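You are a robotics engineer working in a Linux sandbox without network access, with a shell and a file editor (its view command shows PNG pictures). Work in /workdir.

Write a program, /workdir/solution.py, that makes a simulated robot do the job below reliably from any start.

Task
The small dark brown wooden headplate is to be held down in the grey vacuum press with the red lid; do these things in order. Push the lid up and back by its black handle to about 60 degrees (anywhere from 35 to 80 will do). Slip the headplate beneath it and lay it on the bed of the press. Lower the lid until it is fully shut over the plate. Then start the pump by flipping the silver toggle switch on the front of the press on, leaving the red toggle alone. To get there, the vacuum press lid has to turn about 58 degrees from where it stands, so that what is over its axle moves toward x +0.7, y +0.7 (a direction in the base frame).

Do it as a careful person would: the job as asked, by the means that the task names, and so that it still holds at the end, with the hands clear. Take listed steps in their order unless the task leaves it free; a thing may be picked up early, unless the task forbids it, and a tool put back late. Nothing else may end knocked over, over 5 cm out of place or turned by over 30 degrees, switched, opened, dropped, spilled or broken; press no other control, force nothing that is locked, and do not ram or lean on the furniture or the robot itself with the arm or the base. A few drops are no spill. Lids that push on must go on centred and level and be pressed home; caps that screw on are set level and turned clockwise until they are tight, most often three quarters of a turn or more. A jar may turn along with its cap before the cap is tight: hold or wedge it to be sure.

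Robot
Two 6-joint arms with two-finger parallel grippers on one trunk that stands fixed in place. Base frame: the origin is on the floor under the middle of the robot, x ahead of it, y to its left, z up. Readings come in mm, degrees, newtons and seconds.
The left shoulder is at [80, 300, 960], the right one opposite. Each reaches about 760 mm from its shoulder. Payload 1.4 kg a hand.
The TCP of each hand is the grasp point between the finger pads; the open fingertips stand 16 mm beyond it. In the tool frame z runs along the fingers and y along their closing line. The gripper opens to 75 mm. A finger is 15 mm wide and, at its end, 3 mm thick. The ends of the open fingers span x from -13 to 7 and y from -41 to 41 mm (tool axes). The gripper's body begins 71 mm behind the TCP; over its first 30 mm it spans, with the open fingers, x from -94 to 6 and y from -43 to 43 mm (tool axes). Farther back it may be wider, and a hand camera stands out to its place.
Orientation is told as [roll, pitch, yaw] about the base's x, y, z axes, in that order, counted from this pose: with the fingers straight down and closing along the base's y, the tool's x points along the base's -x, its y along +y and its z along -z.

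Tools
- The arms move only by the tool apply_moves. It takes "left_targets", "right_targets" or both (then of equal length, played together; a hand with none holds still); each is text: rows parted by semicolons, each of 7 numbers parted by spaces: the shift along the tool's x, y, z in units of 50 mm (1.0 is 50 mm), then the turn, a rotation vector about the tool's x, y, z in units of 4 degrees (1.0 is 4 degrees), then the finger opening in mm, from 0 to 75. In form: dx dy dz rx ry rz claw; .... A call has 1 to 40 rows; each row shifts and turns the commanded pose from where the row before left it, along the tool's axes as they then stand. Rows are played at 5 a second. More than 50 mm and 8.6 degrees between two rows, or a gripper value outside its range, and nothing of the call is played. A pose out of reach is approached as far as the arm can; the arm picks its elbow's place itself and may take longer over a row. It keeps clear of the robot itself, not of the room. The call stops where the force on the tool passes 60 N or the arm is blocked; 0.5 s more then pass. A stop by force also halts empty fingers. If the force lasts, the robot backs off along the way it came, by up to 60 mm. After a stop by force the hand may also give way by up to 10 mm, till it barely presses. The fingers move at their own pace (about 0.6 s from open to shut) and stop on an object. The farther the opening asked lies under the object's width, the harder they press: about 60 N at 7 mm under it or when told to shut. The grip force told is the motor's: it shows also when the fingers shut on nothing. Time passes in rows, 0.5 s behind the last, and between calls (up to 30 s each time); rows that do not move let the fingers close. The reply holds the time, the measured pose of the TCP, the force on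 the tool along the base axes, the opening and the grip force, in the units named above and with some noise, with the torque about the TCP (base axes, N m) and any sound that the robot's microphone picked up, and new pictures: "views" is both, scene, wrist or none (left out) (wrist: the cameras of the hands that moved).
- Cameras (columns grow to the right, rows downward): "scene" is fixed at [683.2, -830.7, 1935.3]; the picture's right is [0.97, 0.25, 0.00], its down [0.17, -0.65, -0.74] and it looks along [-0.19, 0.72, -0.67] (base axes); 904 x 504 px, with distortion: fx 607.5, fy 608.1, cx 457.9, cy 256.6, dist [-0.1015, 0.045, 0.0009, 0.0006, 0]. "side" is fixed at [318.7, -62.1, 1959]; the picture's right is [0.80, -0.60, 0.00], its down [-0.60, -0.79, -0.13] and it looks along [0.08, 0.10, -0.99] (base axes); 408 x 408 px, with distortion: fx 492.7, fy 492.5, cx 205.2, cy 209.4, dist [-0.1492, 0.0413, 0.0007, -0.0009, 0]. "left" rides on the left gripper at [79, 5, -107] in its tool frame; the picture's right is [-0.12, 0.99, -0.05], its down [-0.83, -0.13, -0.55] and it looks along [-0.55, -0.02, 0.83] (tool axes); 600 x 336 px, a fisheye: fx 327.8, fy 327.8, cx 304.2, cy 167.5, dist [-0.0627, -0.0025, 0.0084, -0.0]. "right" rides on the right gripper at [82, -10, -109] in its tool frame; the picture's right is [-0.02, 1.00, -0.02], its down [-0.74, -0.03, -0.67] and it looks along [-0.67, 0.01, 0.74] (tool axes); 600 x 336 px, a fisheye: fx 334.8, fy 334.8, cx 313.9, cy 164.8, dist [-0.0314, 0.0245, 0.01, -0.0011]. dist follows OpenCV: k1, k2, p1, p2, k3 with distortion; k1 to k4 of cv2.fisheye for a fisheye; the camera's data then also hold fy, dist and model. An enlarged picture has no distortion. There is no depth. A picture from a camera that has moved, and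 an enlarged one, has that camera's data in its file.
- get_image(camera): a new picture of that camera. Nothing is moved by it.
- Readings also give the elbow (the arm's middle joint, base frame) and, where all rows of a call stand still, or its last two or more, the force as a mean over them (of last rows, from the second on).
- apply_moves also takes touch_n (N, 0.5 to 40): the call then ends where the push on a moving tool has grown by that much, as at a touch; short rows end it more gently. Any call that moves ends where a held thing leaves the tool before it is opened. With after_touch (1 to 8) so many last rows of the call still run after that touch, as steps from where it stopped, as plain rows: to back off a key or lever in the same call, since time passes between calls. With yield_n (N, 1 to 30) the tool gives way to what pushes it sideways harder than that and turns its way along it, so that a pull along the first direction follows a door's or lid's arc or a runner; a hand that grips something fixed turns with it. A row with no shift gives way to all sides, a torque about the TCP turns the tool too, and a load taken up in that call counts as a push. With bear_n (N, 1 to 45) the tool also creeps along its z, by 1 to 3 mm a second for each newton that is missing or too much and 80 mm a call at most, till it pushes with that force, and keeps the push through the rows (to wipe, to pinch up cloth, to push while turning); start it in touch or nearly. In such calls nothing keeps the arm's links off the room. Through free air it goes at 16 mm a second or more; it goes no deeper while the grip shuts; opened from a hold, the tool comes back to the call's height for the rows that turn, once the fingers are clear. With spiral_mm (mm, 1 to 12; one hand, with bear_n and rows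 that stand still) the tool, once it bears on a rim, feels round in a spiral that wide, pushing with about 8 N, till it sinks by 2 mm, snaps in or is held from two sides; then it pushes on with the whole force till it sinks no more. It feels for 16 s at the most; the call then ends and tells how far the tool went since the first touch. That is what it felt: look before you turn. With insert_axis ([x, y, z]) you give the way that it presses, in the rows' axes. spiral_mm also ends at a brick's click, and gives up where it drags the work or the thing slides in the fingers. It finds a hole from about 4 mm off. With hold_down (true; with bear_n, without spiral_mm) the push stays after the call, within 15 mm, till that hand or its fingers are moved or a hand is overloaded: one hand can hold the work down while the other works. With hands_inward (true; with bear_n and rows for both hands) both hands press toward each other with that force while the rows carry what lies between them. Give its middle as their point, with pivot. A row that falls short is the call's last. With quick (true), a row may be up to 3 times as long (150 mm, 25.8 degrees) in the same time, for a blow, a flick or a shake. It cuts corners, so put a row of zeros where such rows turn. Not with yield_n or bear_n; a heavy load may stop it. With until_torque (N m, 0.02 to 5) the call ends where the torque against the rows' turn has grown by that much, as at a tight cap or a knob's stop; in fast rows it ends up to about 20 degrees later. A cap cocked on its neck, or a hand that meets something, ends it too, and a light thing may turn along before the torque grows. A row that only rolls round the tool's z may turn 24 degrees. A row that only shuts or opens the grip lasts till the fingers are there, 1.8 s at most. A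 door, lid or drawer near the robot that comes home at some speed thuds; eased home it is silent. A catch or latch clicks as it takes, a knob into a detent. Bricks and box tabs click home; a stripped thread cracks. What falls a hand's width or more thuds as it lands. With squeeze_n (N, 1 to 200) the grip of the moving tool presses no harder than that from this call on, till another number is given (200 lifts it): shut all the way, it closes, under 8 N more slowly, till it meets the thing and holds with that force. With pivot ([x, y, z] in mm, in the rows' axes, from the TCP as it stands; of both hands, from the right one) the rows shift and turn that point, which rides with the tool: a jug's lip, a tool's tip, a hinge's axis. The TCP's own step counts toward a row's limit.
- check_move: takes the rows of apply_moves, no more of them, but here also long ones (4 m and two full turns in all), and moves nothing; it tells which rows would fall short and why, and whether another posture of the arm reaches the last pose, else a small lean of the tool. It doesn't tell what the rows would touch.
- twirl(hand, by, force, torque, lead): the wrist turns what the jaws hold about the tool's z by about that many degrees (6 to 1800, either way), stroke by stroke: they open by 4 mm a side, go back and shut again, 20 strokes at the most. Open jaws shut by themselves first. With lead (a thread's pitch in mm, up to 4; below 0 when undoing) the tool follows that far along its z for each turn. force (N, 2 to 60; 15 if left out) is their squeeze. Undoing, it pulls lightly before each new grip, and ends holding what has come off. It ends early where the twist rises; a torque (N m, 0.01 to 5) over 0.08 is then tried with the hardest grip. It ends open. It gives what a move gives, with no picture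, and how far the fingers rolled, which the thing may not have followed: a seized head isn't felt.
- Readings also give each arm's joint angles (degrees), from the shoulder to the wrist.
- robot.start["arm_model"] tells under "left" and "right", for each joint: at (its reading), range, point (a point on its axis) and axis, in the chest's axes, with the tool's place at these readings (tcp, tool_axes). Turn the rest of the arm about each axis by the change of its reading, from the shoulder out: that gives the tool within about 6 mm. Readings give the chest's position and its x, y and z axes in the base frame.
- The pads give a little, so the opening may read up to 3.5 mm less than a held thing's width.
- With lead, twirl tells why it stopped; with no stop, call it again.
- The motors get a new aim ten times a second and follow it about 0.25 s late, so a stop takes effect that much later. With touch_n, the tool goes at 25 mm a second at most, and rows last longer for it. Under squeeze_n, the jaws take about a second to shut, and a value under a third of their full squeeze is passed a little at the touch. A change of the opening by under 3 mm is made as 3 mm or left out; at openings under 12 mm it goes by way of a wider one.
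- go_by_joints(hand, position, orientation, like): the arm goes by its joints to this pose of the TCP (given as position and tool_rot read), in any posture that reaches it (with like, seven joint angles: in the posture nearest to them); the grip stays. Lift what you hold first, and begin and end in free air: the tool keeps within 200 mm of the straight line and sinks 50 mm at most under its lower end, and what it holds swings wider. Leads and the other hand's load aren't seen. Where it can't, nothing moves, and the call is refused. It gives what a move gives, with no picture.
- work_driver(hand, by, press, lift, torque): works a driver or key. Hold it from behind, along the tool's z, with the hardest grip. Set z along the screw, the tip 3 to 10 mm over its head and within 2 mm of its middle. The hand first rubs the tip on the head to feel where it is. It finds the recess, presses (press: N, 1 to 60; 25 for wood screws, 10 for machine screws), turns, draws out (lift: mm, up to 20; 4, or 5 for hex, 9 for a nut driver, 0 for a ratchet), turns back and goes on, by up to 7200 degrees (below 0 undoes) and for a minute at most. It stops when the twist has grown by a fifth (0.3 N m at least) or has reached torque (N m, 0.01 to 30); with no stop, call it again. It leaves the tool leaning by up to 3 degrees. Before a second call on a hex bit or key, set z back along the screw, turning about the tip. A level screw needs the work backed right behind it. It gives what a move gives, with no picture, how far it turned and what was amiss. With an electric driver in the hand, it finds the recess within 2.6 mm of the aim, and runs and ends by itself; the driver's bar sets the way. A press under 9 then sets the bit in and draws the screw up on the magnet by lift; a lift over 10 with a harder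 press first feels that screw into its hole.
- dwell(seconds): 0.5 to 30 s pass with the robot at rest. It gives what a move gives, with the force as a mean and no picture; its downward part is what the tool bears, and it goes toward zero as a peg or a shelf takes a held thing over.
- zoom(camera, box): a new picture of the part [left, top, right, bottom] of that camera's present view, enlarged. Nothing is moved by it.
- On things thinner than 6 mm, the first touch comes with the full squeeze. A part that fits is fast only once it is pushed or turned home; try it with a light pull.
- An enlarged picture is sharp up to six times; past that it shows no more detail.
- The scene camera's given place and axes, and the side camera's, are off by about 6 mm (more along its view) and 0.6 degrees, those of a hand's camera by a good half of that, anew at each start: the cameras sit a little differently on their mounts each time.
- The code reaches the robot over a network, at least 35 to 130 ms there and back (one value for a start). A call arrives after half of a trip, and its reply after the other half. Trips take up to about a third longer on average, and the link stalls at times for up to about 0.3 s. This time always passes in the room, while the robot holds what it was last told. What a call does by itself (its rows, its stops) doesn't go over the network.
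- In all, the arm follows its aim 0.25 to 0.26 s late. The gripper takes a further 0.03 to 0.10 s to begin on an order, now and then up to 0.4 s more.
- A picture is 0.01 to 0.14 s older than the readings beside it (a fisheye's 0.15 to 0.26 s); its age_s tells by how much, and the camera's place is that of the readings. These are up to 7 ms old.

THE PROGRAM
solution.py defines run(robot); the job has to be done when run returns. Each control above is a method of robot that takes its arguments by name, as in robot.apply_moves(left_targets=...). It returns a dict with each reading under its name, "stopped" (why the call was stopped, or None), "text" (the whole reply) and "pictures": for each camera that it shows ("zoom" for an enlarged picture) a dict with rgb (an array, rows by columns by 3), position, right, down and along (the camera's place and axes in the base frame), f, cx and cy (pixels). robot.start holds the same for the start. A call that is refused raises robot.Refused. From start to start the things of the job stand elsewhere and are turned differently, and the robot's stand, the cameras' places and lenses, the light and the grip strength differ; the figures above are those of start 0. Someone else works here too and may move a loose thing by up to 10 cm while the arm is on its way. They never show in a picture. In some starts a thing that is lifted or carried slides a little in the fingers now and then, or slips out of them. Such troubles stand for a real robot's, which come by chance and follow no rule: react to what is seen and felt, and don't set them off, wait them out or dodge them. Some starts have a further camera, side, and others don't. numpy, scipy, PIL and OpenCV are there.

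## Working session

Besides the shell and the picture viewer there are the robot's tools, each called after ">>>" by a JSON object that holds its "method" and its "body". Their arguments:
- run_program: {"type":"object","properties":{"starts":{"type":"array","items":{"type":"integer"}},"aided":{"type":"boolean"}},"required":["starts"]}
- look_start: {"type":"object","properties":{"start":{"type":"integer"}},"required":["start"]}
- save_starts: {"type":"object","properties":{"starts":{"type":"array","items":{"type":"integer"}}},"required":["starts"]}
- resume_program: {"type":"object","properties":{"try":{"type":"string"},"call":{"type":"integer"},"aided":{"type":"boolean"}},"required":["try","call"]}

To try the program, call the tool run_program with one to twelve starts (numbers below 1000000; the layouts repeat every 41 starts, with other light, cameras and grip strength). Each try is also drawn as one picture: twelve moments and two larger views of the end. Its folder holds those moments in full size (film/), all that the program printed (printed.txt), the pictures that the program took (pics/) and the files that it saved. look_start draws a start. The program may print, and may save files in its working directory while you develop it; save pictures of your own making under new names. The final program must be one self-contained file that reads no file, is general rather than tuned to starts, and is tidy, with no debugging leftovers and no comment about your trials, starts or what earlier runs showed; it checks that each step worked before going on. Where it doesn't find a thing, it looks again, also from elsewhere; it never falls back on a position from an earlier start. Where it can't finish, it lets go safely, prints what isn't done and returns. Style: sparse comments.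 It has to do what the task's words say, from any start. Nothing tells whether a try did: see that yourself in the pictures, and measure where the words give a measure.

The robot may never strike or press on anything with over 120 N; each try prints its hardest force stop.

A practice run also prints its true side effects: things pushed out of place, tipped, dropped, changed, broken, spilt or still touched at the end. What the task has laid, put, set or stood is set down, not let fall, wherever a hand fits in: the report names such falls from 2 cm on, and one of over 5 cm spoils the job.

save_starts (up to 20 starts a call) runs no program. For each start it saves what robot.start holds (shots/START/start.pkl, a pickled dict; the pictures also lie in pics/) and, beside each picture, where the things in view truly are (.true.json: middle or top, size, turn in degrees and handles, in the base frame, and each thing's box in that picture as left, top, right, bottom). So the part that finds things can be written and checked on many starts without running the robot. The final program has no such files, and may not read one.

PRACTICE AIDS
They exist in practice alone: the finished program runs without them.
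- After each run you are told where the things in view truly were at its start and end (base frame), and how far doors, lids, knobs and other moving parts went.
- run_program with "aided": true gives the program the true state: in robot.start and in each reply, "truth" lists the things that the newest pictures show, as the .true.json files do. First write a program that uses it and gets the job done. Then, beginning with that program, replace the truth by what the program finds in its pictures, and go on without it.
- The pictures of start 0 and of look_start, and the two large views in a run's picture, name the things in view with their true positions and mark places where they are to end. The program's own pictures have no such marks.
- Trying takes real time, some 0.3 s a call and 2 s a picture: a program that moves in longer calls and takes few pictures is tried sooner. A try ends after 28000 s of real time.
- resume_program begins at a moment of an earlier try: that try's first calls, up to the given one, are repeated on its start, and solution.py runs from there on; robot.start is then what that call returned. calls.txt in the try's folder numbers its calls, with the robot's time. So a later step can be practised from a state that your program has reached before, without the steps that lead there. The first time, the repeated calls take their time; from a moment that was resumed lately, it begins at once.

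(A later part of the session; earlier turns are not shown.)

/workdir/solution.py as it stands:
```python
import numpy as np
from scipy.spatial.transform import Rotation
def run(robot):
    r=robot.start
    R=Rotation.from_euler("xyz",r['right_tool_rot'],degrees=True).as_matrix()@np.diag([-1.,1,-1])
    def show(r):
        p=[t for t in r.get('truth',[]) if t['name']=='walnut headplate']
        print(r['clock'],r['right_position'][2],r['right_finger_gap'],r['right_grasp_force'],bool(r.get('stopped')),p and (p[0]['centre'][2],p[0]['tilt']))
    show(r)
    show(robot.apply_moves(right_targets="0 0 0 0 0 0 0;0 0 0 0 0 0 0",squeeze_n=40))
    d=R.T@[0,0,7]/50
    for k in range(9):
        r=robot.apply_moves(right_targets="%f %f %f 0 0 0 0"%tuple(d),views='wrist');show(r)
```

>>> {"method": "resume_program", "body": {"try": "039_start100", "call": 139, "aided": true}}

```text
start 100: the program ran to its end; ended at 313 s after 10 calls; force stops 0; side effects: headplate is still touched; picture: runs/041_start100/film.png
truly, at the start (base frame, mm): vacuum press lid middle [632.0, -376.0, 1003.0], turned to -0.0 degrees (shut 0.0, open 95.0); walnut headplate middle [599.0, -110.0, 864.0], turned 87.0 degrees; vacuum press bed top [633.0, -376.0, 972.0], turned -88.0 degrees; vacuum press pump switch middle [481.0, -250.0, 902.0], turned to -0.0 degrees (shut 0.0, open 50.0); vacuum press vent valve middle [484.0, -330.0, 902.0], turned to -0.0 degrees (shut 0.0, open 50.0); vacuum press diaphragm middle [633.0, -376.0, 996.0], slid to -0.0 (shut 0.0, open 20.0)
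truly, at the end (base frame, mm): vacuum press lid middle [687.0, -374.0, 1103.0], turned to 54.4 degrees (shut 0.0, open 95.0); walnut headplate middle [519.0, -116.0, 906.0], turned 163.0 degrees; vacuum press bed top [633.0, -376.0, 972.0], turned -88.0 degrees; vacuum press pump switch middle [481.0, -250.0, 902.0], turned to -0.0 degrees (shut 0.0, open 50.0); vacuum press vent valve middle [484.0, -330.0, 902.0], turned to -0.0 degrees (shut 0.0, open 50.0); vacuum press diaphragm middle [682.0, -374.0, 1098.0], slid to -0.0 (shut 0.0, open 20.0); maple headplate middle [904.0, -182.0, 864.0], turned 97.0 degrees
truly, parts that move: vacuum press lid turns from 0 (shut) to 95 (open) degrees: -0 at the start, -0 to 54.4 on the way, 54.4 at the end; vacuum press pump switch turns from 0 (shut) to 50 (open) degrees: -0 at the start, -0 to -0 on the way, -0 at the end; vacuum press vent valve turns from 0 (shut) to 50 (open) degrees: -0 at the start, -0 to -0 on the way, -0 at the end; vacuum press diaphragm slides from 0 (shut) to 20 (open) mm: -0 at the start, -0 to -0 on the way, -0 at the end
303.8 875.7 59.2 36.9 False (864.0, 0)
304.8 875.7 59.2 37.3 False (864.0, 0)
305.7 876.1 59.2 37.3 False (864.0, 0)
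306.5 877.1 59.2 37.5 False (865.0, 1)
307.4 879.1 59.2 36.8 False (867.0, 2)
308.2 884.5 59.2 36.8 False (872.0, 2)
309.1 890.9 59.2 38.0 False (879.0, 2)
309.9 898.0 59.2 37.9 False (885.0, 2)
310.8 905.2 59.2 37.4 False (893.0, 2)
311.6 912.0 59.2 37.2 False (900.0, 2)
312.5 918.4 59.2 37.3 False (906.0, 2)
```

```bash
cd /workdir && ./mk && python -c "import solution" && wc solution.py && awk 'length>120' solution.py | wc -l && grep -n -i -E "truth|dbg|debug|open\(|imwrite|save" solution.py; grep -n "#" solution.py | head -60
```

```text
 1840 11277 89629 solution.py
0
213:# Press frame: origin in the middle of the bed, x toward the hinge, y to the left, z up.
229:LEVERS = np.array([9, 8, 7, 4.5, 3.5, 2.5])  # mm that the arm's far parts move for a degree of each joint
231:# Keep-out boxes (low corner, high corner) in the frames of press, lid and robot.
262:# The arm as spheres (x, y, z, radius) in the frames of its links.
429:UNKNOWN_GROUND = 0.35  # weight of an edge that is seen against the room
830:FRICTION = np.array([0.2, 0.62, 0.38, 0.35, 0.35, 0.35])  # degrees that a joint's aim must lead before it moves
```

```bash
cd /workdir && cat src/i_job*
```

```text
from h_plan import *  # build

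OPEN_ENOUGH, OPEN_LEAST, FALLEN, SHUT = 45, 35.5, 32.5, 1.2
CARRY_BOX = np.array([(-125, -295, BENCH_Z), (200, 295, 100)])
OPEN_ENDS = (60, 58, 56, 54, 52, 50, 48, 46, 44, 42, 40, 39, 38, 37, 36)


class Unfinished(Exception):
    """The job can't be taken any further."""


class Job(Cell):
    def attempts(self, count, step, failure):
        """Repeats a step, which tells whether its end is reached, and backs off after each setback."""
        for _ in range(count):
            try:
                if step():
                    return
            except (Setback, self.robot.Refused) as setback:
                print(f"Trying again: {setback}.")
                self.back_off()
        raise Unfinished(failure)

    def back_off(self):
        for arm in self.arms:
            try:
                if arm.way_out is not None:
                    arm.let_go()
            except (Setback, self.robot.Refused):
                continue

    def find_press(self):
        """Seeks the press with the fixed cameras, then with the hands, which draw up and back for another look."""
        for cameras in (self.cameras, HANDS):
            views = [View(self.robot.get_image(camera=name)["pictures"][name]) for name in cameras]
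            finds = [search_press(self.mask_arms(view, self.arms), self.arms[0].chain.base[2]) for view in views]
            score, pose = max(finds, key=lambda found: found[0])
            if score > 30:
                self.survey.guess = pose
                return True
        for arm in self.arms:
            arm.line(shift(-20, 0, 100) @ arm.here() @ frame(turn(1, -15)))
        return False

    def survey_lid(self):
        for camera in self.cameras:
            self.look(camera, (0, 0, self.lid), 280)

    def raise_hands(self):
        for arm in self.arms:
            here, space = arm.here(), self.space(arm)
            ways = np.array([(x, y, 70) for x in (0, -30, -70, 30) for y in (0, -40, 40)], float)
            path = arm.solve(frame(at=np.multiply.outer(np.linspace(0.15, 1, 7), ways)) @ here)
            room = np.minimum(space.clearance(path), 35).sum(0) - np.linalg.norm(ways, axis=1) / 4
            arm.follow(path[:, room.argmax()])
        return True

    def best_stroke(self, ends):
        for care, end, bite in itertools.product((1, 0.4), ends, (6, 3, 0)):
            if (bite or end <= 50) and not (care == 1 and 0 < end < 40):
                strokes = list(filter(None, (plan_stroke(self, arm, end, bite, care) for arm in self.arms)))
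                if strokes:
                    return min(strokes, key=lambda stroke: stroke.cost - min(stroke.arm.sightings, 2))
        return None

    def take_handle(self, stroke):
        """Closes the fingertips on the bar, and tells the stroke's first setting for the lid as now seen."""
        arm, setting = stroke.arm, stroke.first.copy()

        def seat(back):
            if abs(self.lid - stroke.first[0]) > 8:
                raise Setback("the lid has moved")
            setting[0] = max(self.lid, 0)
            return stand_off(handle_poses(setting, stroke.bite), self.lid, back)

        self.go(arm, seat(1), handle_gap(stroke.bite))
        for _ in range(4):
            for back in (1, 0.6):
                arm.settle(seat(back), 3)
                self.look(arm)
                arm.way_out = (inv(seat(0)) @ seat(1))[:3, 3]
            arm.settle(seat(0.25 + stroke.bite / 40), 1.5)
            arm.line(seat(-0.03), 3)
            if abs((inv(seat(0)) @ arm.here())[1, 3]) < 2.2 + stroke.bite / 3:
                arm.trim = arm.lag()
                arm.grip(TIP_GAP)
                return setting
            arm.let_go(2 * (self.lid > AJAR))
        raise Setback("the fingertips missed the handle")

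    def swing_lid(self, ends):
        """Swings the lid by its handle to the first of the angles that is in reach. Tells whether one was."""
        stroke = self.best_stroke(ends)
        while stroke and stroke.arm.sightings < 2:
            self.calibrate(stroke.arm)
            stroke = self.best_stroke(ends)
        if stroke is None:
            return False
        arm, settings = stroke.arm, np.linspace(self.take_handle(stroke), stroke.last, 250)
        start, end = settings[[0, -1], 0]
        poses = handle_poses(settings, stroke.bite)
        inward = unit((HINGE - carry(poses, TIP)) * [1, 0, 1])
        arm.push(arm.joints(), 2 * unit(turn(1, settings[0, 2])[:, 0] + inward[0]))
        self.lid_doubt = 8.0
        bearing, finish = (4.5, 0) if end > start else (5.5, 2)
        share = arm.drive(poses, TIP, 13, 30, bearing * inward, easing=0.016, finish=finish)
        self.lid, self.lid_doubt = start + share * (end - start), 2.0
        here, planned = arm.here(), poses[np.abs(settings[:, 0] - self.lid).argmin()]
        sunk = max((inv(planned) @ here)[2, 3], 0)
        arm.way_out = (inv(here) @ stand_off(here, self.lid, 1))[:3, 3] - sunk * EZ
        arm.let_go(2 * (self.lid > AJAR))
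        self.look(arm)
        return True

    def open_lid(self):
        self.survey_lid()
        if self.lid > OPEN_ENOUGH:
            return True
        ends = [end for end in OPEN_ENDS if end > self.lid + 3 * (self.lid > OPEN_LEAST)]
        return not self.swing_lid(ends) and self.lid > OPEN_LEAST

    def shut_lid(self):
        self.survey_lid()
        if self.lid < SHUT:
            return True
        self.swing_lid([0])
        return False

    def find_plate(self):
        """Looks for the plate with the fixed cameras, then with the hands from several places."""
        for arm in self.arms:
            self.rest(arm)
        for camera in self.cameras:
            if self.spot_plate(self.look(camera, (0, 120, -50), 290)):
                return
        bed, beside = (-20, 0, 15), (-70, 275, -100)
        for point in (beside, bed, (90, 275, -100), beside, (0, -275, -100), bed):
            site = carry(self.survey.press(), point)
            for arm in sorted(self.arms, key=lambda arm: np.linalg.norm(site - arm.chain.base)):
                try:
                    self.calibrate(arm)
                    if self.spot_plate(self.look_at(arm, point, heights=(35, 50, 65))):
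                        return
                    break
                except Setback:
                    continue
        raise Unfinished("the headplate was not found")

    def load_plate(self):
        self.survey_lid()
        for arm in self.arms:
            if arm.holds_plate():
                return self.lay(arm, None)
        if self.lid < FALLEN:
            self.attempts(4, self.open_lid, "the lid doesn't stay open")
        self.find_plate()
        if on_bed(self.plate) or self.lid < FALLEN:
            return on_bed(self.plate)
        move = plan_plate(self)
        if move is None:
            raise (Unfinished if self.again(self.plate) else Setback)("the headplate is out of reach")
        arm = move.arm
        if arm.sightings < 2:
            self.calibrate(arm)
            return False
        planned, hover, gap = (self.plate, HOVER, WIDE) if move.shove is None else (self.plate, shift(0, 0, 32), 0)
        self.go(arm, hover @ planned @ move.grip, gap)
        for height in (hover, shift(0, 0, 22)):
            arm.settle(height @ self.plate @ move.grip, 2.5)
            self.check_plate(self.look(arm), planned)
        pose = self.plate @ move.grip
        arm.way_out = HOVER[:3, 3] @ pose[:3, :3]
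        if move.shove is not None:
            return self.shove(arm, pose, move)
        arm.settle(shift(0, 0, 14) @ pose, 1.5)
        arm.settle(pose)
        if abs(arm.grip(0, squeeze_n=40) - 2 * PLATE_HALF[1]) > 7:
            raise Setback("the fingers missed the headplate")
        arm.load = inv(arm.here()) @ self.plate
        arm.load[1, 3] = 0
        arm.withdraw()
        arm.settle(HOVER @ pose, 4)
        return self.lay(arm, move.goal)

    def again(self, plate):
        """Notes a trouble with the plate, and tells whether the last one was at the same place."""
        before, self.missed_at = self.missed_at, plate[:3, 3]
        return np.linalg.norm(self.missed_at - before) < 5

    def check_plate(self, sight, planned):
        """Refines the plate's pose. If it isn't made out, it must have been found there a second time."""
        fit, modes, pose = self.trace_plate(sight, self.plate, np.array([5, 5, 0, 0, 0, 3]))
        if fit.share > 0.5 and fit.found.sum() >= 12 and distance(pose, planned) < 18:
            self.survey.learn(modes, fit)
            self.plate = pose
        elif not self.again(planned):
            raise Setback("the headplate is not seen where it was")

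    def shove(self, arm, pose, move):
        arm.settle(shift(0, 0, 14) @ pose)
        arm.line(pose, 4)
        arm.way_out -= 10 * unit(move.shove) @ pose[:3, :3]
        on_top = carry(move.grip, FINGER_OUTLINE[2:8])[:, 2].min() > PLATE_HALF[2] - 0.5
        bearing = -(6 if on_top else 1) * EZ
        arm.push(arm.solve(pose), bearing)
        arm.drive(frame(at=np.linspace(0, move.shove, 60)) @ pose, 15 * EZ, 20, 14, bearing)
        arm.let_go()
        self.plate = move.goal
        return False

    def check_load(self, arm):
        """Sees whether the plate is still held, and how it sits in the fingers."""
        view, press_pose = self.hand_view(arm)
        if not arm.holds_plate():
            raise Setback("the headplate slipped out of the fingers")
        poses, doubt = self.parts(press_pose(self.survey.state)), np.array([5, 0.7, 3, 1.5, 5, 1])
        fit = Fit(view, PLATE_SOLIDS, FIXTURES,
                  lambda p: {**poses, "plate": inv(arm.lens()) @ arm.load @ from_step(p * doubt)}, 6)
        if fit.share > 0.5 and fit.found.sum() > 12:
            arm.load = arm.load @ from_step(fit.p * doubt)

    def carry_to(self, arm, pose):
        """Carries the plate level and, if there is such a way, low over the bench."""
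        ends = (np.array([arm.here(), pose]) @ arm.load)[:, :3, 3]

        def allowed(tools):
            plates = inv(self.survey.press()) @ tools @ arm.load
            return (plates[:, 2, 2] > level) & (box_distance(plates[:, :3, 3], (low, high)) < 0)

        for level, leeway in ((0.9, 0), (0.9, 35), (0.7, 75), (0.0, 400)):
            low = np.minimum(ends.min(0) - 8, CARRY_BOX[0] - leeway)
            high = np.maximum(ends.max(0) + 8, CARRY_BOX[1] + leeway)
            path = self.way(arm, arm.solve(pose), allowed)
            if path is not None:
                return arm.follow(path)
        raise Setback("no clear way with the headplate")

    def lay(self, arm, goal):
        """Sets the plate down at a goal on the bench or, with none, on the bed."""
        self.check_load(arm)
        for _ in range(3):
            load = arm.load
            pose, hover = plan_laying(self, arm, inv(load))[1:] if goal is None else (goal @ inv(load), HOVER)
            if pose is None:
                goal, pose = self.plate, self.plate @ inv(load)
            self.carry_to(arm, hover @ pose)
            self.check_load(arm)
            if distance(load, arm.load) < 5:
                break
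        arm.settle(hover @ pose, 3)
        arm.way_out = hover[:3, 3] @ pose[:3, :3]
        arm.settle(shift(0, 0, 10) @ pose, 3)
        arm.line(shift(0, 0, -3) @ pose, 4)
        arm.push(arm.solve(shift(0, 0, -3) @ pose), -2 * EZ)
        arm.relax()
        self.plate, arm.load = flat(pose @ load), None
        arm.grip(WIDE)
        arm.withdraw()
        return False

    def gauge_shows_vacuum(self, arm):
        for _ in range(3):
            whole, pose = self.look_at(arm, GAUGE - 3 * EX, (180, 230, 280), (5, 20, 35), range(-45, 46, 15))
            press = pose(self.survey.state)
            view = self.enlarge(arm.hand, whole, carry(press, GAUGE), 55)
            vacuum = read_gauge(view, inv(view.pose) @ whole.pose @ press)
            if vacuum is not None:
                return vacuum > 15
        raise Unfinished("the gauge can't be read, so the pump may not be on")

    def start_pump(self):
        plans = [(*plan_flipping(self, arm), arm) for arm in self.arms]
        _, pose, contact, arm = min(plans, key=lambda plan: plan[0] - min(plan[3].sightings, 2) / 2)
        if pose is None:
            raise Unfinished("the pump's switch is out of reach")
        self.calibrate(arm)
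        self.go(arm, shift(-35, 0, -8) @ pose, 0)
        arm.way_out = -40 * pose[0, :3]
        for x in (-35, -15):
            arm.settle(shift(x, 0, -8) @ pose, 2.5)
            self.look(arm)
        arm.settle(shift(0, 0, -6) @ pose)
        arm.line(pose)
        arm.trim = arm.lag()
        arm.drive(frame(at=np.linspace(0, [-3, 0, 21], 20)) @ pose, contact, 14, 45)
        arm.let_go()
        return self.gauge_shows_vacuum(arm)

    def leave(self):
        self.back_off()
        for arm in self.arms:
            if arm.holds_plate():
                self.lay(arm, self.plate)
            self.rest(arm)
        return True


def run(robot):
    job = Job(robot)
    try:
        job.attempts(4, job.find_press, "the press was not found")
        job.survey_lid()
        job.attempts(2, job.raise_hands, "the hands are stuck")
        job.attempts(8, job.open_lid, "the lid is not open")
        job.attempts(18, job.load_plate, "the headplate is not on the bed")
        job.attempts(8, job.shut_lid, "the lid is not shut")
        job.attempts(4, job.start_pump, "the pump is not on")
        print("Done: the headplate is in the shut press and the pump is on.")
    except Unfinished as reason:
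        print(f"Not done: {reason}.")
    try:
        job.attempts(3, job.leave, "the hands are not back at rest")
    except Unfinished as reason:
        print(f"Not done: {reason}.")
```

>>> {"method": "run_program", "body": {"starts": [206,209,213,217,220,223,226,229,232,235,239,245], "aided": false}}

```text
start 206: the program ran to its end; ended at 476 s after 270 calls; force stops 0; side effects: none; picture: runs/042_start206/film.png
truly, at the start (base frame, mm): vacuum press lid middle [697.0, 204.0, 998.0], turned to -0.0 degrees (shut 0.0, open 95.0); walnut headplate middle [538.0, 396.0, 860.0], turned 56.0 degrees; vacuum press bed top [698.0, 205.0, 967.0], turned -47.0 degrees; vacuum press pump switch middle [501.0, 199.0, 898.0], turned to -0.0 degrees (shut 0.0, open 50.0); vacuum press vent valve middle [556.0, 141.0, 898.0], turned to -0.0 degrees (shut 0.0, open 50.0); vacuum press diaphragm middle [698.0, 205.0, 991.0], slid to -0.0 (shut 0.0, open 20.0)
truly, at the end (base frame, mm): vacuum press lid middle [697.0, 204.0, 998.0], turned to 0.0 degrees (shut 0.0, open 95.0); walnut headplate middle [681.0, 207.0, 974.0], turned 33.0 degrees; vacuum press bed top [698.0, 205.0, 967.0], turned -47.0 degrees; vacuum press pump switch middle [501.0, 199.0, 912.0], turned to 50.0 degrees (shut 0.0, open 50.0); vacuum press vent valve middle [556.0, 141.0, 898.0], turned to -0.0 degrees (shut 0.0, open 50.0)
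truly, parts that move: vacuum press lid turns from 0 (shut) to 95 (open) degrees: -0 at the start, -0 to 51.1 on the way, 0 at the end; vacuum press pump switch turns from 0 (shut) to 50 (open) degrees: -0 at the start, -0 to 50 on the way, 50 at the end; vacuum press vent valve turns from 0 (shut) to 50 (open) degrees: -0 at the start, -0 to -0 on the way, -0 at the end; vacuum press diaphragm slides from 0 (shut) to 20 (open) mm: -0 at the start, -0 to 8.5 on the way, 8.5 at the end
Done: the headplate is in the shut press and the pump is on.

start 209: the program ran to its end; ended at 322 s after 188 calls; force stops 0; side effects: none; picture: runs/042_start209/film.png
truly, at the start (base frame, mm): vacuum press lid middle [768.0, 1.0, 1001.0], turned to -0.0 degrees (shut 0.0, open 95.0); walnut headplate middle [668.0, 274.0, 863.0], turned -62.0 degrees; vacuum press bed top [770.0, 2.0, 970.0], turned -51.0 degrees; vacuum press pump switch middle [573.0, 10.0, 901.0], turned to -0.0 degrees (shut 0.0, open 50.0); vacuum press vent valve middle [624.0, -52.0, 901.0], turned to -0.0 degrees (shut 0.0, open 50.0)
truly, at the end (base frame, mm): vacuum press lid middle [793.0, 21.0, 1081.0], turned to 39.8 degrees (shut 0.0, open 95.0); walnut headplate middle [724.0, 35.0, 977.0], turned 40.0 degrees; vacuum press bed top [770.0, 2.0, 970.0], turned -51.0 degrees; vacuum press pump switch middle [573.0, 10.0, 901.0], turned to -0.0 degrees (shut 0.0, open 50.0)
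truly, parts that move: vacuum press lid turns from 0 (shut) to 95 (open) degrees: -0 at the start, -0 to 39.8 on the way, 39.8 at the end; vacuum press pump switch turns from 0 (shut) to 50 (open) degrees: -0 at the start, -0 to -0 on the way, -0 at the end; vacuum press vent valve turns from 0 (shut) to 50 (open) degrees: -0 at the start, -0 to -0 on the way, -0 at the end; vacuum press diaphragm slides from 0 (shut) to 20 (open) mm: -0 at the start, -0 to -0 on the way, -0 at the end
Not done: the lid is not shut.

start 213: the program ran to its end; ended at 454 s after 264 calls; force stops 0; side effects: none; picture: runs/042_start213/film.png
truly, at the start (base frame, mm): vacuum press lid middle [808.0, 291.0, 1004.0], turned to -0.0 degrees (shut 0.0, open 95.0); walnut headplate middle [690.0, 562.0, 866.0], turned 115.0 degrees; vacuum press bed top [809.0, 293.0, 973.0], turned -44.0 degrees; vacuum press pump switch middle [613.0, 277.0, 904.0], turned to -0.0 degrees (shut 0.0, open 50.0); vacuum press vent valve middle [670.0, 221.0, 904.0], turned to -0.0 degrees (shut 0.0, open 50.0)
truly, at the end (base frame, mm): vacuum press lid middle [829.0, 313.0, 1083.0], turned to 39.5 degrees (shut 0.0, open 95.0); walnut headplate middle [748.0, 335.0, 980.0], turned -144.0 degrees; vacuum press bed top [809.0, 293.0, 973.0], turned -44.0 degrees; vacuum press pump switch middle [613.0, 277.0, 904.0], turned to -0.0 degrees (shut 0.0, open 50.0)
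truly, parts that move: vacuum press lid turns from 0 (shut) to 95 (open) degrees: -0 at the start, -0 to 39.5 on the way, 39.5 at the end; vacuum press pump switch turns from 0 (shut) to 50 (open) degrees: -0 at the start, -0 to -0 on the way, -0 at the end; vacuum press vent valve turns from 0 (shut) to 50 (open) degrees: -0 at the start, -0 to -0 on the way, -0 at the end; vacuum press diaphragm slides from 0 (shut) to 20 (open) mm: -0 at the start, -0 to -0 on the way, -0 at the end
Not done: the lid is not shut.

start 217: the program ran to its end; ended at 357 s after 208 calls; force stops 0; side effects: none; picture: runs/042_start217/film.png
truly, at the start (base frame, mm): vacuum press lid middle [609.0, -380.0, 1011.0], turned to -0.0 degrees (shut 0.0, open 95.0); walnut headplate middle [611.0, -99.0, 873.0], turned -178.0 degrees; vacuum press bed top [610.0, -380.0, 980.0], turned -95.0 degrees
truly, at the end (base frame, mm): vacuum press lid middle [609.0, -380.0, 1011.0], turned to 0.0 degrees (shut 0.0, open 95.0); walnut headplate middle [602.0, -381.0, 987.0], turned 175.0 degrees; vacuum press bed top [610.0, -380.0, 980.0], turned -95.0 degrees; vacuum press pump switch middle [475.0, -237.0, 926.0], turned to 50.0 degrees (shut 0.0, open 50.0); vacuum press vent valve middle [468.0, -317.0, 911.0], turned to -0.0 degrees (shut 0.0, open 50.0)
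truly, parts that move: vacuum press lid turns from 0 (shut) to 95 (open) degrees: -0 at the start, -0 to 53.2 on the way, 0 at the end; vacuum press pump switch turns from 0 (shut) to 50 (open) degrees: -0 at the start, -0 to 50 on the way, 50 at the end; vacuum press vent valve turns from 0 (shut) to 50 (open) degrees: -0 at the start, -0 to -0 on the way, -0 at the end; vacuum press diaphragm slides from 0 (shut) to 20 (open) mm: -0 at the start, -0 to -0 on the way, -0 at the end
Done: the headplate is in the shut press and the pump is on.

start 220: the program ran to its end; ended at 342 s after 191 calls; force stops 0; side effects: none; picture: runs/042_start220/film.png
truly, at the start (base frame, mm): vacuum press lid middle [530.0, 561.0, 1013.0], turned to -0.0 degrees (shut 0.0, open 95.0); walnut headplate middle [261.0, 570.0, 875.0], turned 5.0 degrees; vacuum press bed top [530.0, 563.0, 982.0], turned 0.0 degrees; vacuum press pump switch middle [399.0, 415.0, 913.0], turned to -0.0 degrees (shut 0.0, open 50.0); vacuum press vent valve middle [479.0, 415.0, 913.0], turned to -0.0 degrees (shut 0.0, open 50.0)
truly, at the end (base frame, mm): vacuum press lid middle [530.0, 561.0, 1013.0], turned to 0.0 degrees (shut 0.0, open 95.0); walnut headplate middle [514.0, 553.0, 989.0], turned 79.0 degrees; vacuum press bed top [530.0, 563.0, 982.0], turned 0.0 degrees; vacuum press pump switch middle [399.0, 415.0, 927.0], turned to 50.0 degrees (shut 0.0, open 50.0); vacuum press vent valve middle [479.0, 415.0, 913.0], turned to -0.0 degrees (shut 0.0, open 50.0)
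truly, parts that move: vacuum press lid turns from 0 (shut) to 95 (open) degrees: -0 at the start, -0 to 59.3 on the way, 0 at the end; vacuum press pump switch turns from 0 (shut) to 50 (open) degrees: -0 at the start, -0 to 50 on the way, 50 at the end; vacuum press vent valve turns from 0 (shut) to 50 (open) degrees: -0 at the start, -0 to -0 on the way, -0 at the end; vacuum press diaphragm slides from 0 (shut) to 20 (open) mm: -0 at the start, -0 to -0 on the way, -0 at the end
Done: the headplate is in the shut press and the pump is on.

start 223: the program ran to its end; ended at 544 s after 274 calls; force stops 0; side effects: none; picture: runs/042_start223/film.png
truly, at the start (base frame, mm): vacuum press lid middle [632.0, -376.0, 1003.0], turned to -0.0 degrees (shut 0.0, open 95.0); walnut headplate middle [599.0, -110.0, 864.0], turned 87.0 degrees; vacuum press bed top [633.0, -376.0, 972.0], turned -88.0 degrees; vacuum press pump switch middle [481.0, -250.0, 902.0], turned to -0.0 degrees (shut 0.0, open 50.0); vacuum press vent valve middle [484.0, -330.0, 902.0], turned to -0.0 degrees (shut 0.0, open 50.0); vacuum press diaphragm middle [633.0, -376.0, 996.0], slid to -0.0 (shut 0.0, open 20.0)
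truly, at the end (base frame, mm): vacuum press lid middle [632.0, -376.0, 1003.0], turned to 0.0 degrees (shut 0.0, open 95.0); walnut headplate middle [628.0, -375.0, 978.0], turned -178.0 degrees; vacuum press bed top [633.0, -376.0, 972.0], turned -88.0 degrees; vacuum press pump switch middle [481.0, -250.0, 917.0], turned to 50.0 degrees (shut 0.0, open 50.0); vacuum press vent valve middle [484.0, -330.0, 902.0], turned to -0.0 degrees (shut 0.0, open 50.0); vacuum press diaphragm middle [633.0, -376.0, 987.0], slid to 8.5 (shut 0.0, open 20.0)
truly, parts that move: vacuum press lid turns from 0 (shut) to 95 (open) degrees: -0 at the start, -0 to 54.2 on the way, 0 at the end; vacuum press pump switch turns from 0 (shut) to 50 (open) degrees: -0 at the start, -0 to 50 on the way, 50 at the end; vacuum press vent valve turns from 0 (shut) to 50 (open) degrees: -0 at the start, -0 to -0 on the way, -0 at the end; vacuum press diaphragm slides from 0 (shut) to 20 (open) mm: -0 at the start, -0 to 8.5 on the way, 8.5 at the end
Trying again: the headplate slipped.
Done: the headplate is in the shut press and the pump is on.

start 226: the program ran to its end; ended at 333 s after 186 calls; force stops 0; side effects: none; picture: runs/042_start226/film.png
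truly, at the start (base frame, mm): vacuum press lid middle [634.0, -379.0, 1002.0], turned to -0.0 degrees (shut 0.0, open 95.0); walnut headplate middle [619.0, -115.0, 864.0], turned 151.0 degrees; vacuum press bed top [635.0, -379.0, 971.0], turned -92.0 degrees; vacuum press diaphragm middle [635.0, -379.0, 995.0], slid to -0.0 (shut 0.0, open 20.0)
truly, at the end (base frame, mm): vacuum press lid middle [634.0, -379.0, 1002.0], turned to 0.0 degrees (shut 0.0, open 95.0); walnut headplate middle [625.0, -378.0, 978.0], turned 179.0 degrees; vacuum press bed top [635.0, -379.0, 971.0], turned -92.0 degrees; vacuum press vent valve middle [490.0, -323.0, 901.0], turned to -0.0 degrees (shut 0.0, open 50.0); vacuum press diaphragm middle [635.0, -379.0, 987.0], slid to 8.5 (shut 0.0, open 20.0)
truly, parts that move: vacuum press lid turns from 0 (shut) to 95 (open) degrees: -0 at the start, -0 to 51.9 on the way, 0 at the end; vacuum press diaphragm slides from 0 (shut) to 20 (open) mm: -0 at the start, -0 to 8.5 on the way, 8.5 at the end; vacuum press pump switch turns from 0 (shut) to 50 (open) degrees: -0 at the start, -0 to 50 on the way, 50 at the end; vacuum press vent valve turns from 0 (shut) to 50 (open) degrees: -0 at the start, -0 to -0 on the way, -0 at the end
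Done: the headplate is in the shut press and the pump is on.

start 229: the program ran to its end; ended at 329 s after 189 calls; force stops 0; side effects: none; picture: runs/042_start229/film.png
truly, at the start (base frame, mm): vacuum press lid middle [736.0, 270.0, 1005.0], turned to -0.0 degrees (shut 0.0, open 95.0); walnut headplate middle [438.0, 359.0, 867.0], turned 33.0 degrees; vacuum press bed top [737.0, 271.0, 974.0], turned -40.0 degrees; vacuum press pump switch middle [542.0, 241.0, 904.0], turned to -0.0 degrees (shut 0.0, open 50.0); vacuum press vent valve middle [603.0, 190.0, 904.0], turned to -0.0 degrees (shut 0.0, open 50.0); vacuum press diaphragm middle [737.0, 271.0, 998.0], slid to -0.0 (shut 0.0, open 20.0)
truly, at the end (base frame, mm): vacuum press lid middle [736.0, 270.0, 1005.0], turned to 0.0 degrees (shut 0.0, open 95.0); walnut headplate middle [704.0, 282.0, 981.0], turned 39.0 degrees; vacuum press bed top [737.0, 271.0, 974.0], turned -40.0 degrees; vacuum press pump switch middle [542.0, 241.0, 919.0], turned to 50.0 degrees (shut 0.0, open 50.0); vacuum press vent valve middle [603.0, 190.0, 904.0], turned to -0.0 degrees (shut 0.0, open 50.0)
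truly, parts that move: vacuum press lid turns from 0 (shut) to 95 (open) degrees: -0 at the start, -0 to 47.7 on the way, 0 at the end; vacuum press pump switch turns from 0 (shut) to 50 (open) degrees: -0 at the start, -0 to 50 on the way, 50 at the end; vacuum press vent valve turns from 0 (shut) to 50 (open) degrees: -0 at the start, -0 to -0 on the way, -0 at the end; vacuum press diaphragm slides from 0 (shut) to 20 (open) mm: -0 at the start, -0 to 8.8 on the way, 8.8 at the end
Done: the headplate is in the shut press and the pump is on.

start 232: the program ran to its end; ended at 477 s after 251 calls; force stops 0; side effects: none; picture: runs/042_start232/film.png
truly, at the start (base frame, mm): vacuum press lid middle [594.0, -161.0, 997.0], turned to -0.0 degrees (shut 0.0, open 95.0); walnut headplate middle [671.0, 126.0, 859.0], turned -31.0 degrees; vacuum press bed top [596.0, -161.0, 966.0], turned -84.0 degrees; vacuum press pump switch middle [436.0, -46.0, 897.0], turned to -0.0 degrees (shut 0.0, open 50.0); vacuum press vent valve middle [444.0, -125.0, 897.0], turned to -0.0 degrees (shut 0.0, open 50.0); vacuum press diaphragm middle [596.0, -161.0, 991.0], slid to -0.0 (shut 0.0, open 20.0)
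truly, at the end (base frame, mm): vacuum press lid middle [594.0, -161.0, 997.0], turned to 0.0 degrees (shut 0.0, open 95.0); walnut headplate middle [601.0, -160.0, 973.0], turned 7.0 degrees; vacuum press bed top [596.0, -161.0, 966.0], turned -84.0 degrees; vacuum press pump switch middle [436.0, -46.0, 912.0], turned to 50.0 degrees (shut 0.0, open 50.0); vacuum press vent valve middle [444.0, -125.0, 897.0], turned to -0.0 degrees (shut 0.0, open 50.0); vacuum press diaphragm middle [596.0, -161.0, 982.0], slid to 8.8 (shut 0.0, open 20.0)
truly, parts that move: vacuum press lid turns from 0 (shut) to 95 (open) degrees: -0 at the start, -0 to 55.7 on the way, 0 at the end; vacuum press pump switch turns from 0 (shut) to 50 (open) degrees: -0 at the start, -0 to 50 on the way, 50 at the end; vacuum press vent valve turns from 0 (shut) to 50 (open) degrees: -0 at the start, -0 to -0 on the way, -0 at the end; vacuum press diaphragm slides from 0 (shut) to 20 (open) mm: -0 at the start, -0 to 8.8 on the way, 8.8 at the end; steam box lid turns from 0 (shut) to 95 (open) degrees: -0 at the start, -0 to -0 on the way, -0 at the end
Done: the headplate is in the shut press and the pump is on.

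start 235: the program ran to its end; ended at 472 s after 240 calls; force stops 0; side effects: none; picture: runs/042_start235/film.png
truly, at the start (base frame, mm): vacuum press lid middle [633.0, -385.0, 1007.0], turned to -0.0 degrees (shut 0.0, open 95.0); walnut headplate middle [644.0, -113.0, 869.0], turned -53.0 degrees; vacuum press bed top [635.0, -385.0, 976.0], turned -94.0 degrees; vacuum press pump switch middle [498.0, -244.0, 907.0], turned to -0.0 degrees (shut 0.0, open 50.0); vacuum press vent valve middle [491.0, -324.0, 907.0], turned to -0.0 degrees (shut 0.0, open 50.0)
truly, at the end (base frame, mm): vacuum press lid middle [633.0, -385.0, 1007.0], turned to 0.0 degrees (shut 0.0, open 95.0); walnut headplate middle [635.0, -387.0, 983.0], turned -3.0 degrees; vacuum press bed top [635.0, -385.0, 976.0], turned -94.0 degrees; vacuum press pump switch middle [498.0, -244.0, 921.0], turned to 50.0 degrees (shut 0.0, open 50.0); vacuum press vent valve middle [491.0, -324.0, 907.0], turned to -0.0 degrees (shut 0.0, open 50.0); vacuum press diaphragm middle [635.0, -385.0, 992.0], slid to 8.5 (shut 0.0, open 20.0)
truly, parts that move: vacuum press lid turns from 0 (shut) to 95 (open) degrees: -0 at the start, -0 to 51.6 on the way, 0 at the end; vacuum press pump switch turns from 0 (shut) to 50 (open) degrees: -0 at the start, -0 to 50 on the way, 50 at the end; vacuum press vent valve turns from 0 (shut) to 50 (open) degrees: -0 at the start, -0 to -0 on the way, -0 at the end; vacuum press diaphragm slides from 0 (shut) to 20 (open) mm: -0 at the start, -0 to 8.5 on the way, 8.5 at the end
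Done: the headplate is in the shut press and the pump is on.

start 239: the program ran to its end; ended at 400 s after 222 calls; force stops 0; side effects: none; picture: runs/042_start239/film.png
truly, at the start (base frame, mm): vacuum press lid middle [617.0, -405.0, 1006.0], turned to -0.0 degrees (shut 0.0, open 95.0); walnut headplate middle [590.0, -121.0, 867.0], turned 169.0 degrees; vacuum press bed top [619.0, -405.0, 974.0], turned -92.0 degrees; vacuum press pump switch middle [475.0, -270.0, 905.0], turned to -0.0 degrees (shut 0.0, open 50.0); vacuum press vent valve middle [473.0, -350.0, 905.0], turned to -0.0 degrees (shut 0.0, open 50.0)
truly, at the end (base frame, mm): vacuum press lid middle [617.0, -405.0, 1006.0], turned to 0.0 degrees (shut 0.0, open 95.0); walnut headplate middle [608.0, -408.0, 981.0], turned 178.0 degrees; vacuum press bed top [619.0, -405.0, 974.0], turned -92.0 degrees; vacuum press pump switch middle [475.0, -270.0, 920.0], turned to 50.0 degrees (shut 0.0, open 50.0); vacuum press vent valve middle [473.0, -350.0, 905.0], turned to -0.0 degrees (shut 0.0, open 50.0)
truly, parts that move: vacuum press lid turns from 0 (shut) to 95 (open) degrees: -0 at the start, -0 to 53.7 on the way, 0 at the end; vacuum press pump switch turns from 0 (shut) to 50 (open) degrees: -0 at the start, -0 to 50 on the way, 50 at the end; vacuum press vent valve turns from 0 (shut) to 50 (open) degrees: -0 at the start, -0 to -0 on the way, -0 at the end; vacuum press diaphragm slides from 0 (shut) to 20 (open) mm: -0 at the start, -0 to -0 on the way, -0 at the end
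Trying again: the headplate is not seen where it was.
Done: the headplate is in the shut press and the pump is on.

start 245: the program ran to its end; ended at 484 s after 253 calls; force stops 0; side effects: none; picture: runs/042_start245/film.png
truly, at the start (base frame, mm): vacuum press lid middle [736.0, -166.0, 1002.0], turned to -0.0 degrees (shut 0.0, open 95.0); walnut headplate middle [673.0, 101.0, 864.0], turned -162.0 degrees; vacuum press bed top [738.0, -166.0, 971.0], turned -84.0 degrees; vacuum press pump switch middle [578.0, -51.0, 901.0], turned to -0.0 degrees (shut 0.0, open 50.0); vacuum press vent valve middle [586.0, -130.0, 901.0], turned to -0.0 degrees (shut 0.0, open 50.0); vacuum press diaphragm middle [738.0, -166.0, 995.0], slid to -0.0 (shut 0.0, open 20.0)
truly, at the end (base frame, mm): vacuum press lid middle [736.0, -166.0, 1002.0], turned to 0.0 degrees (shut 0.0, open 95.0); walnut headplate middle [737.0, -168.0, 977.0], turned -173.0 degrees; vacuum press bed top [738.0, -166.0, 971.0], turned -84.0 degrees; vacuum press pump switch middle [578.0, -51.0, 916.0], turned to 50.0 degrees (shut 0.0, open 50.0); vacuum press vent valve middle [586.0, -130.0, 901.0], turned to -0.0 degrees (shut 0.0, open 50.0)
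truly, parts that move: vacuum press lid turns from 0 (shut) to 95 (open) degrees: -0 at the start, -0 to 48 on the way, 0 at the end; vacuum press pump switch turns from 0 (shut) to 50 (open) degrees: -0 at the start, -0 to 50 on the way, 50 at the end; vacuum press vent valve turns from 0 (shut) to 50 (open) degrees: -0 at the start, -0 to -0 on the way, -0 at the end; vacuum press diaphragm slides from 0 (shut) to 20 (open) mm: -0 at the start, -0 to -0 on the way, -0 at the end
Done: the headplate is in the shut press and the pump is on.
```

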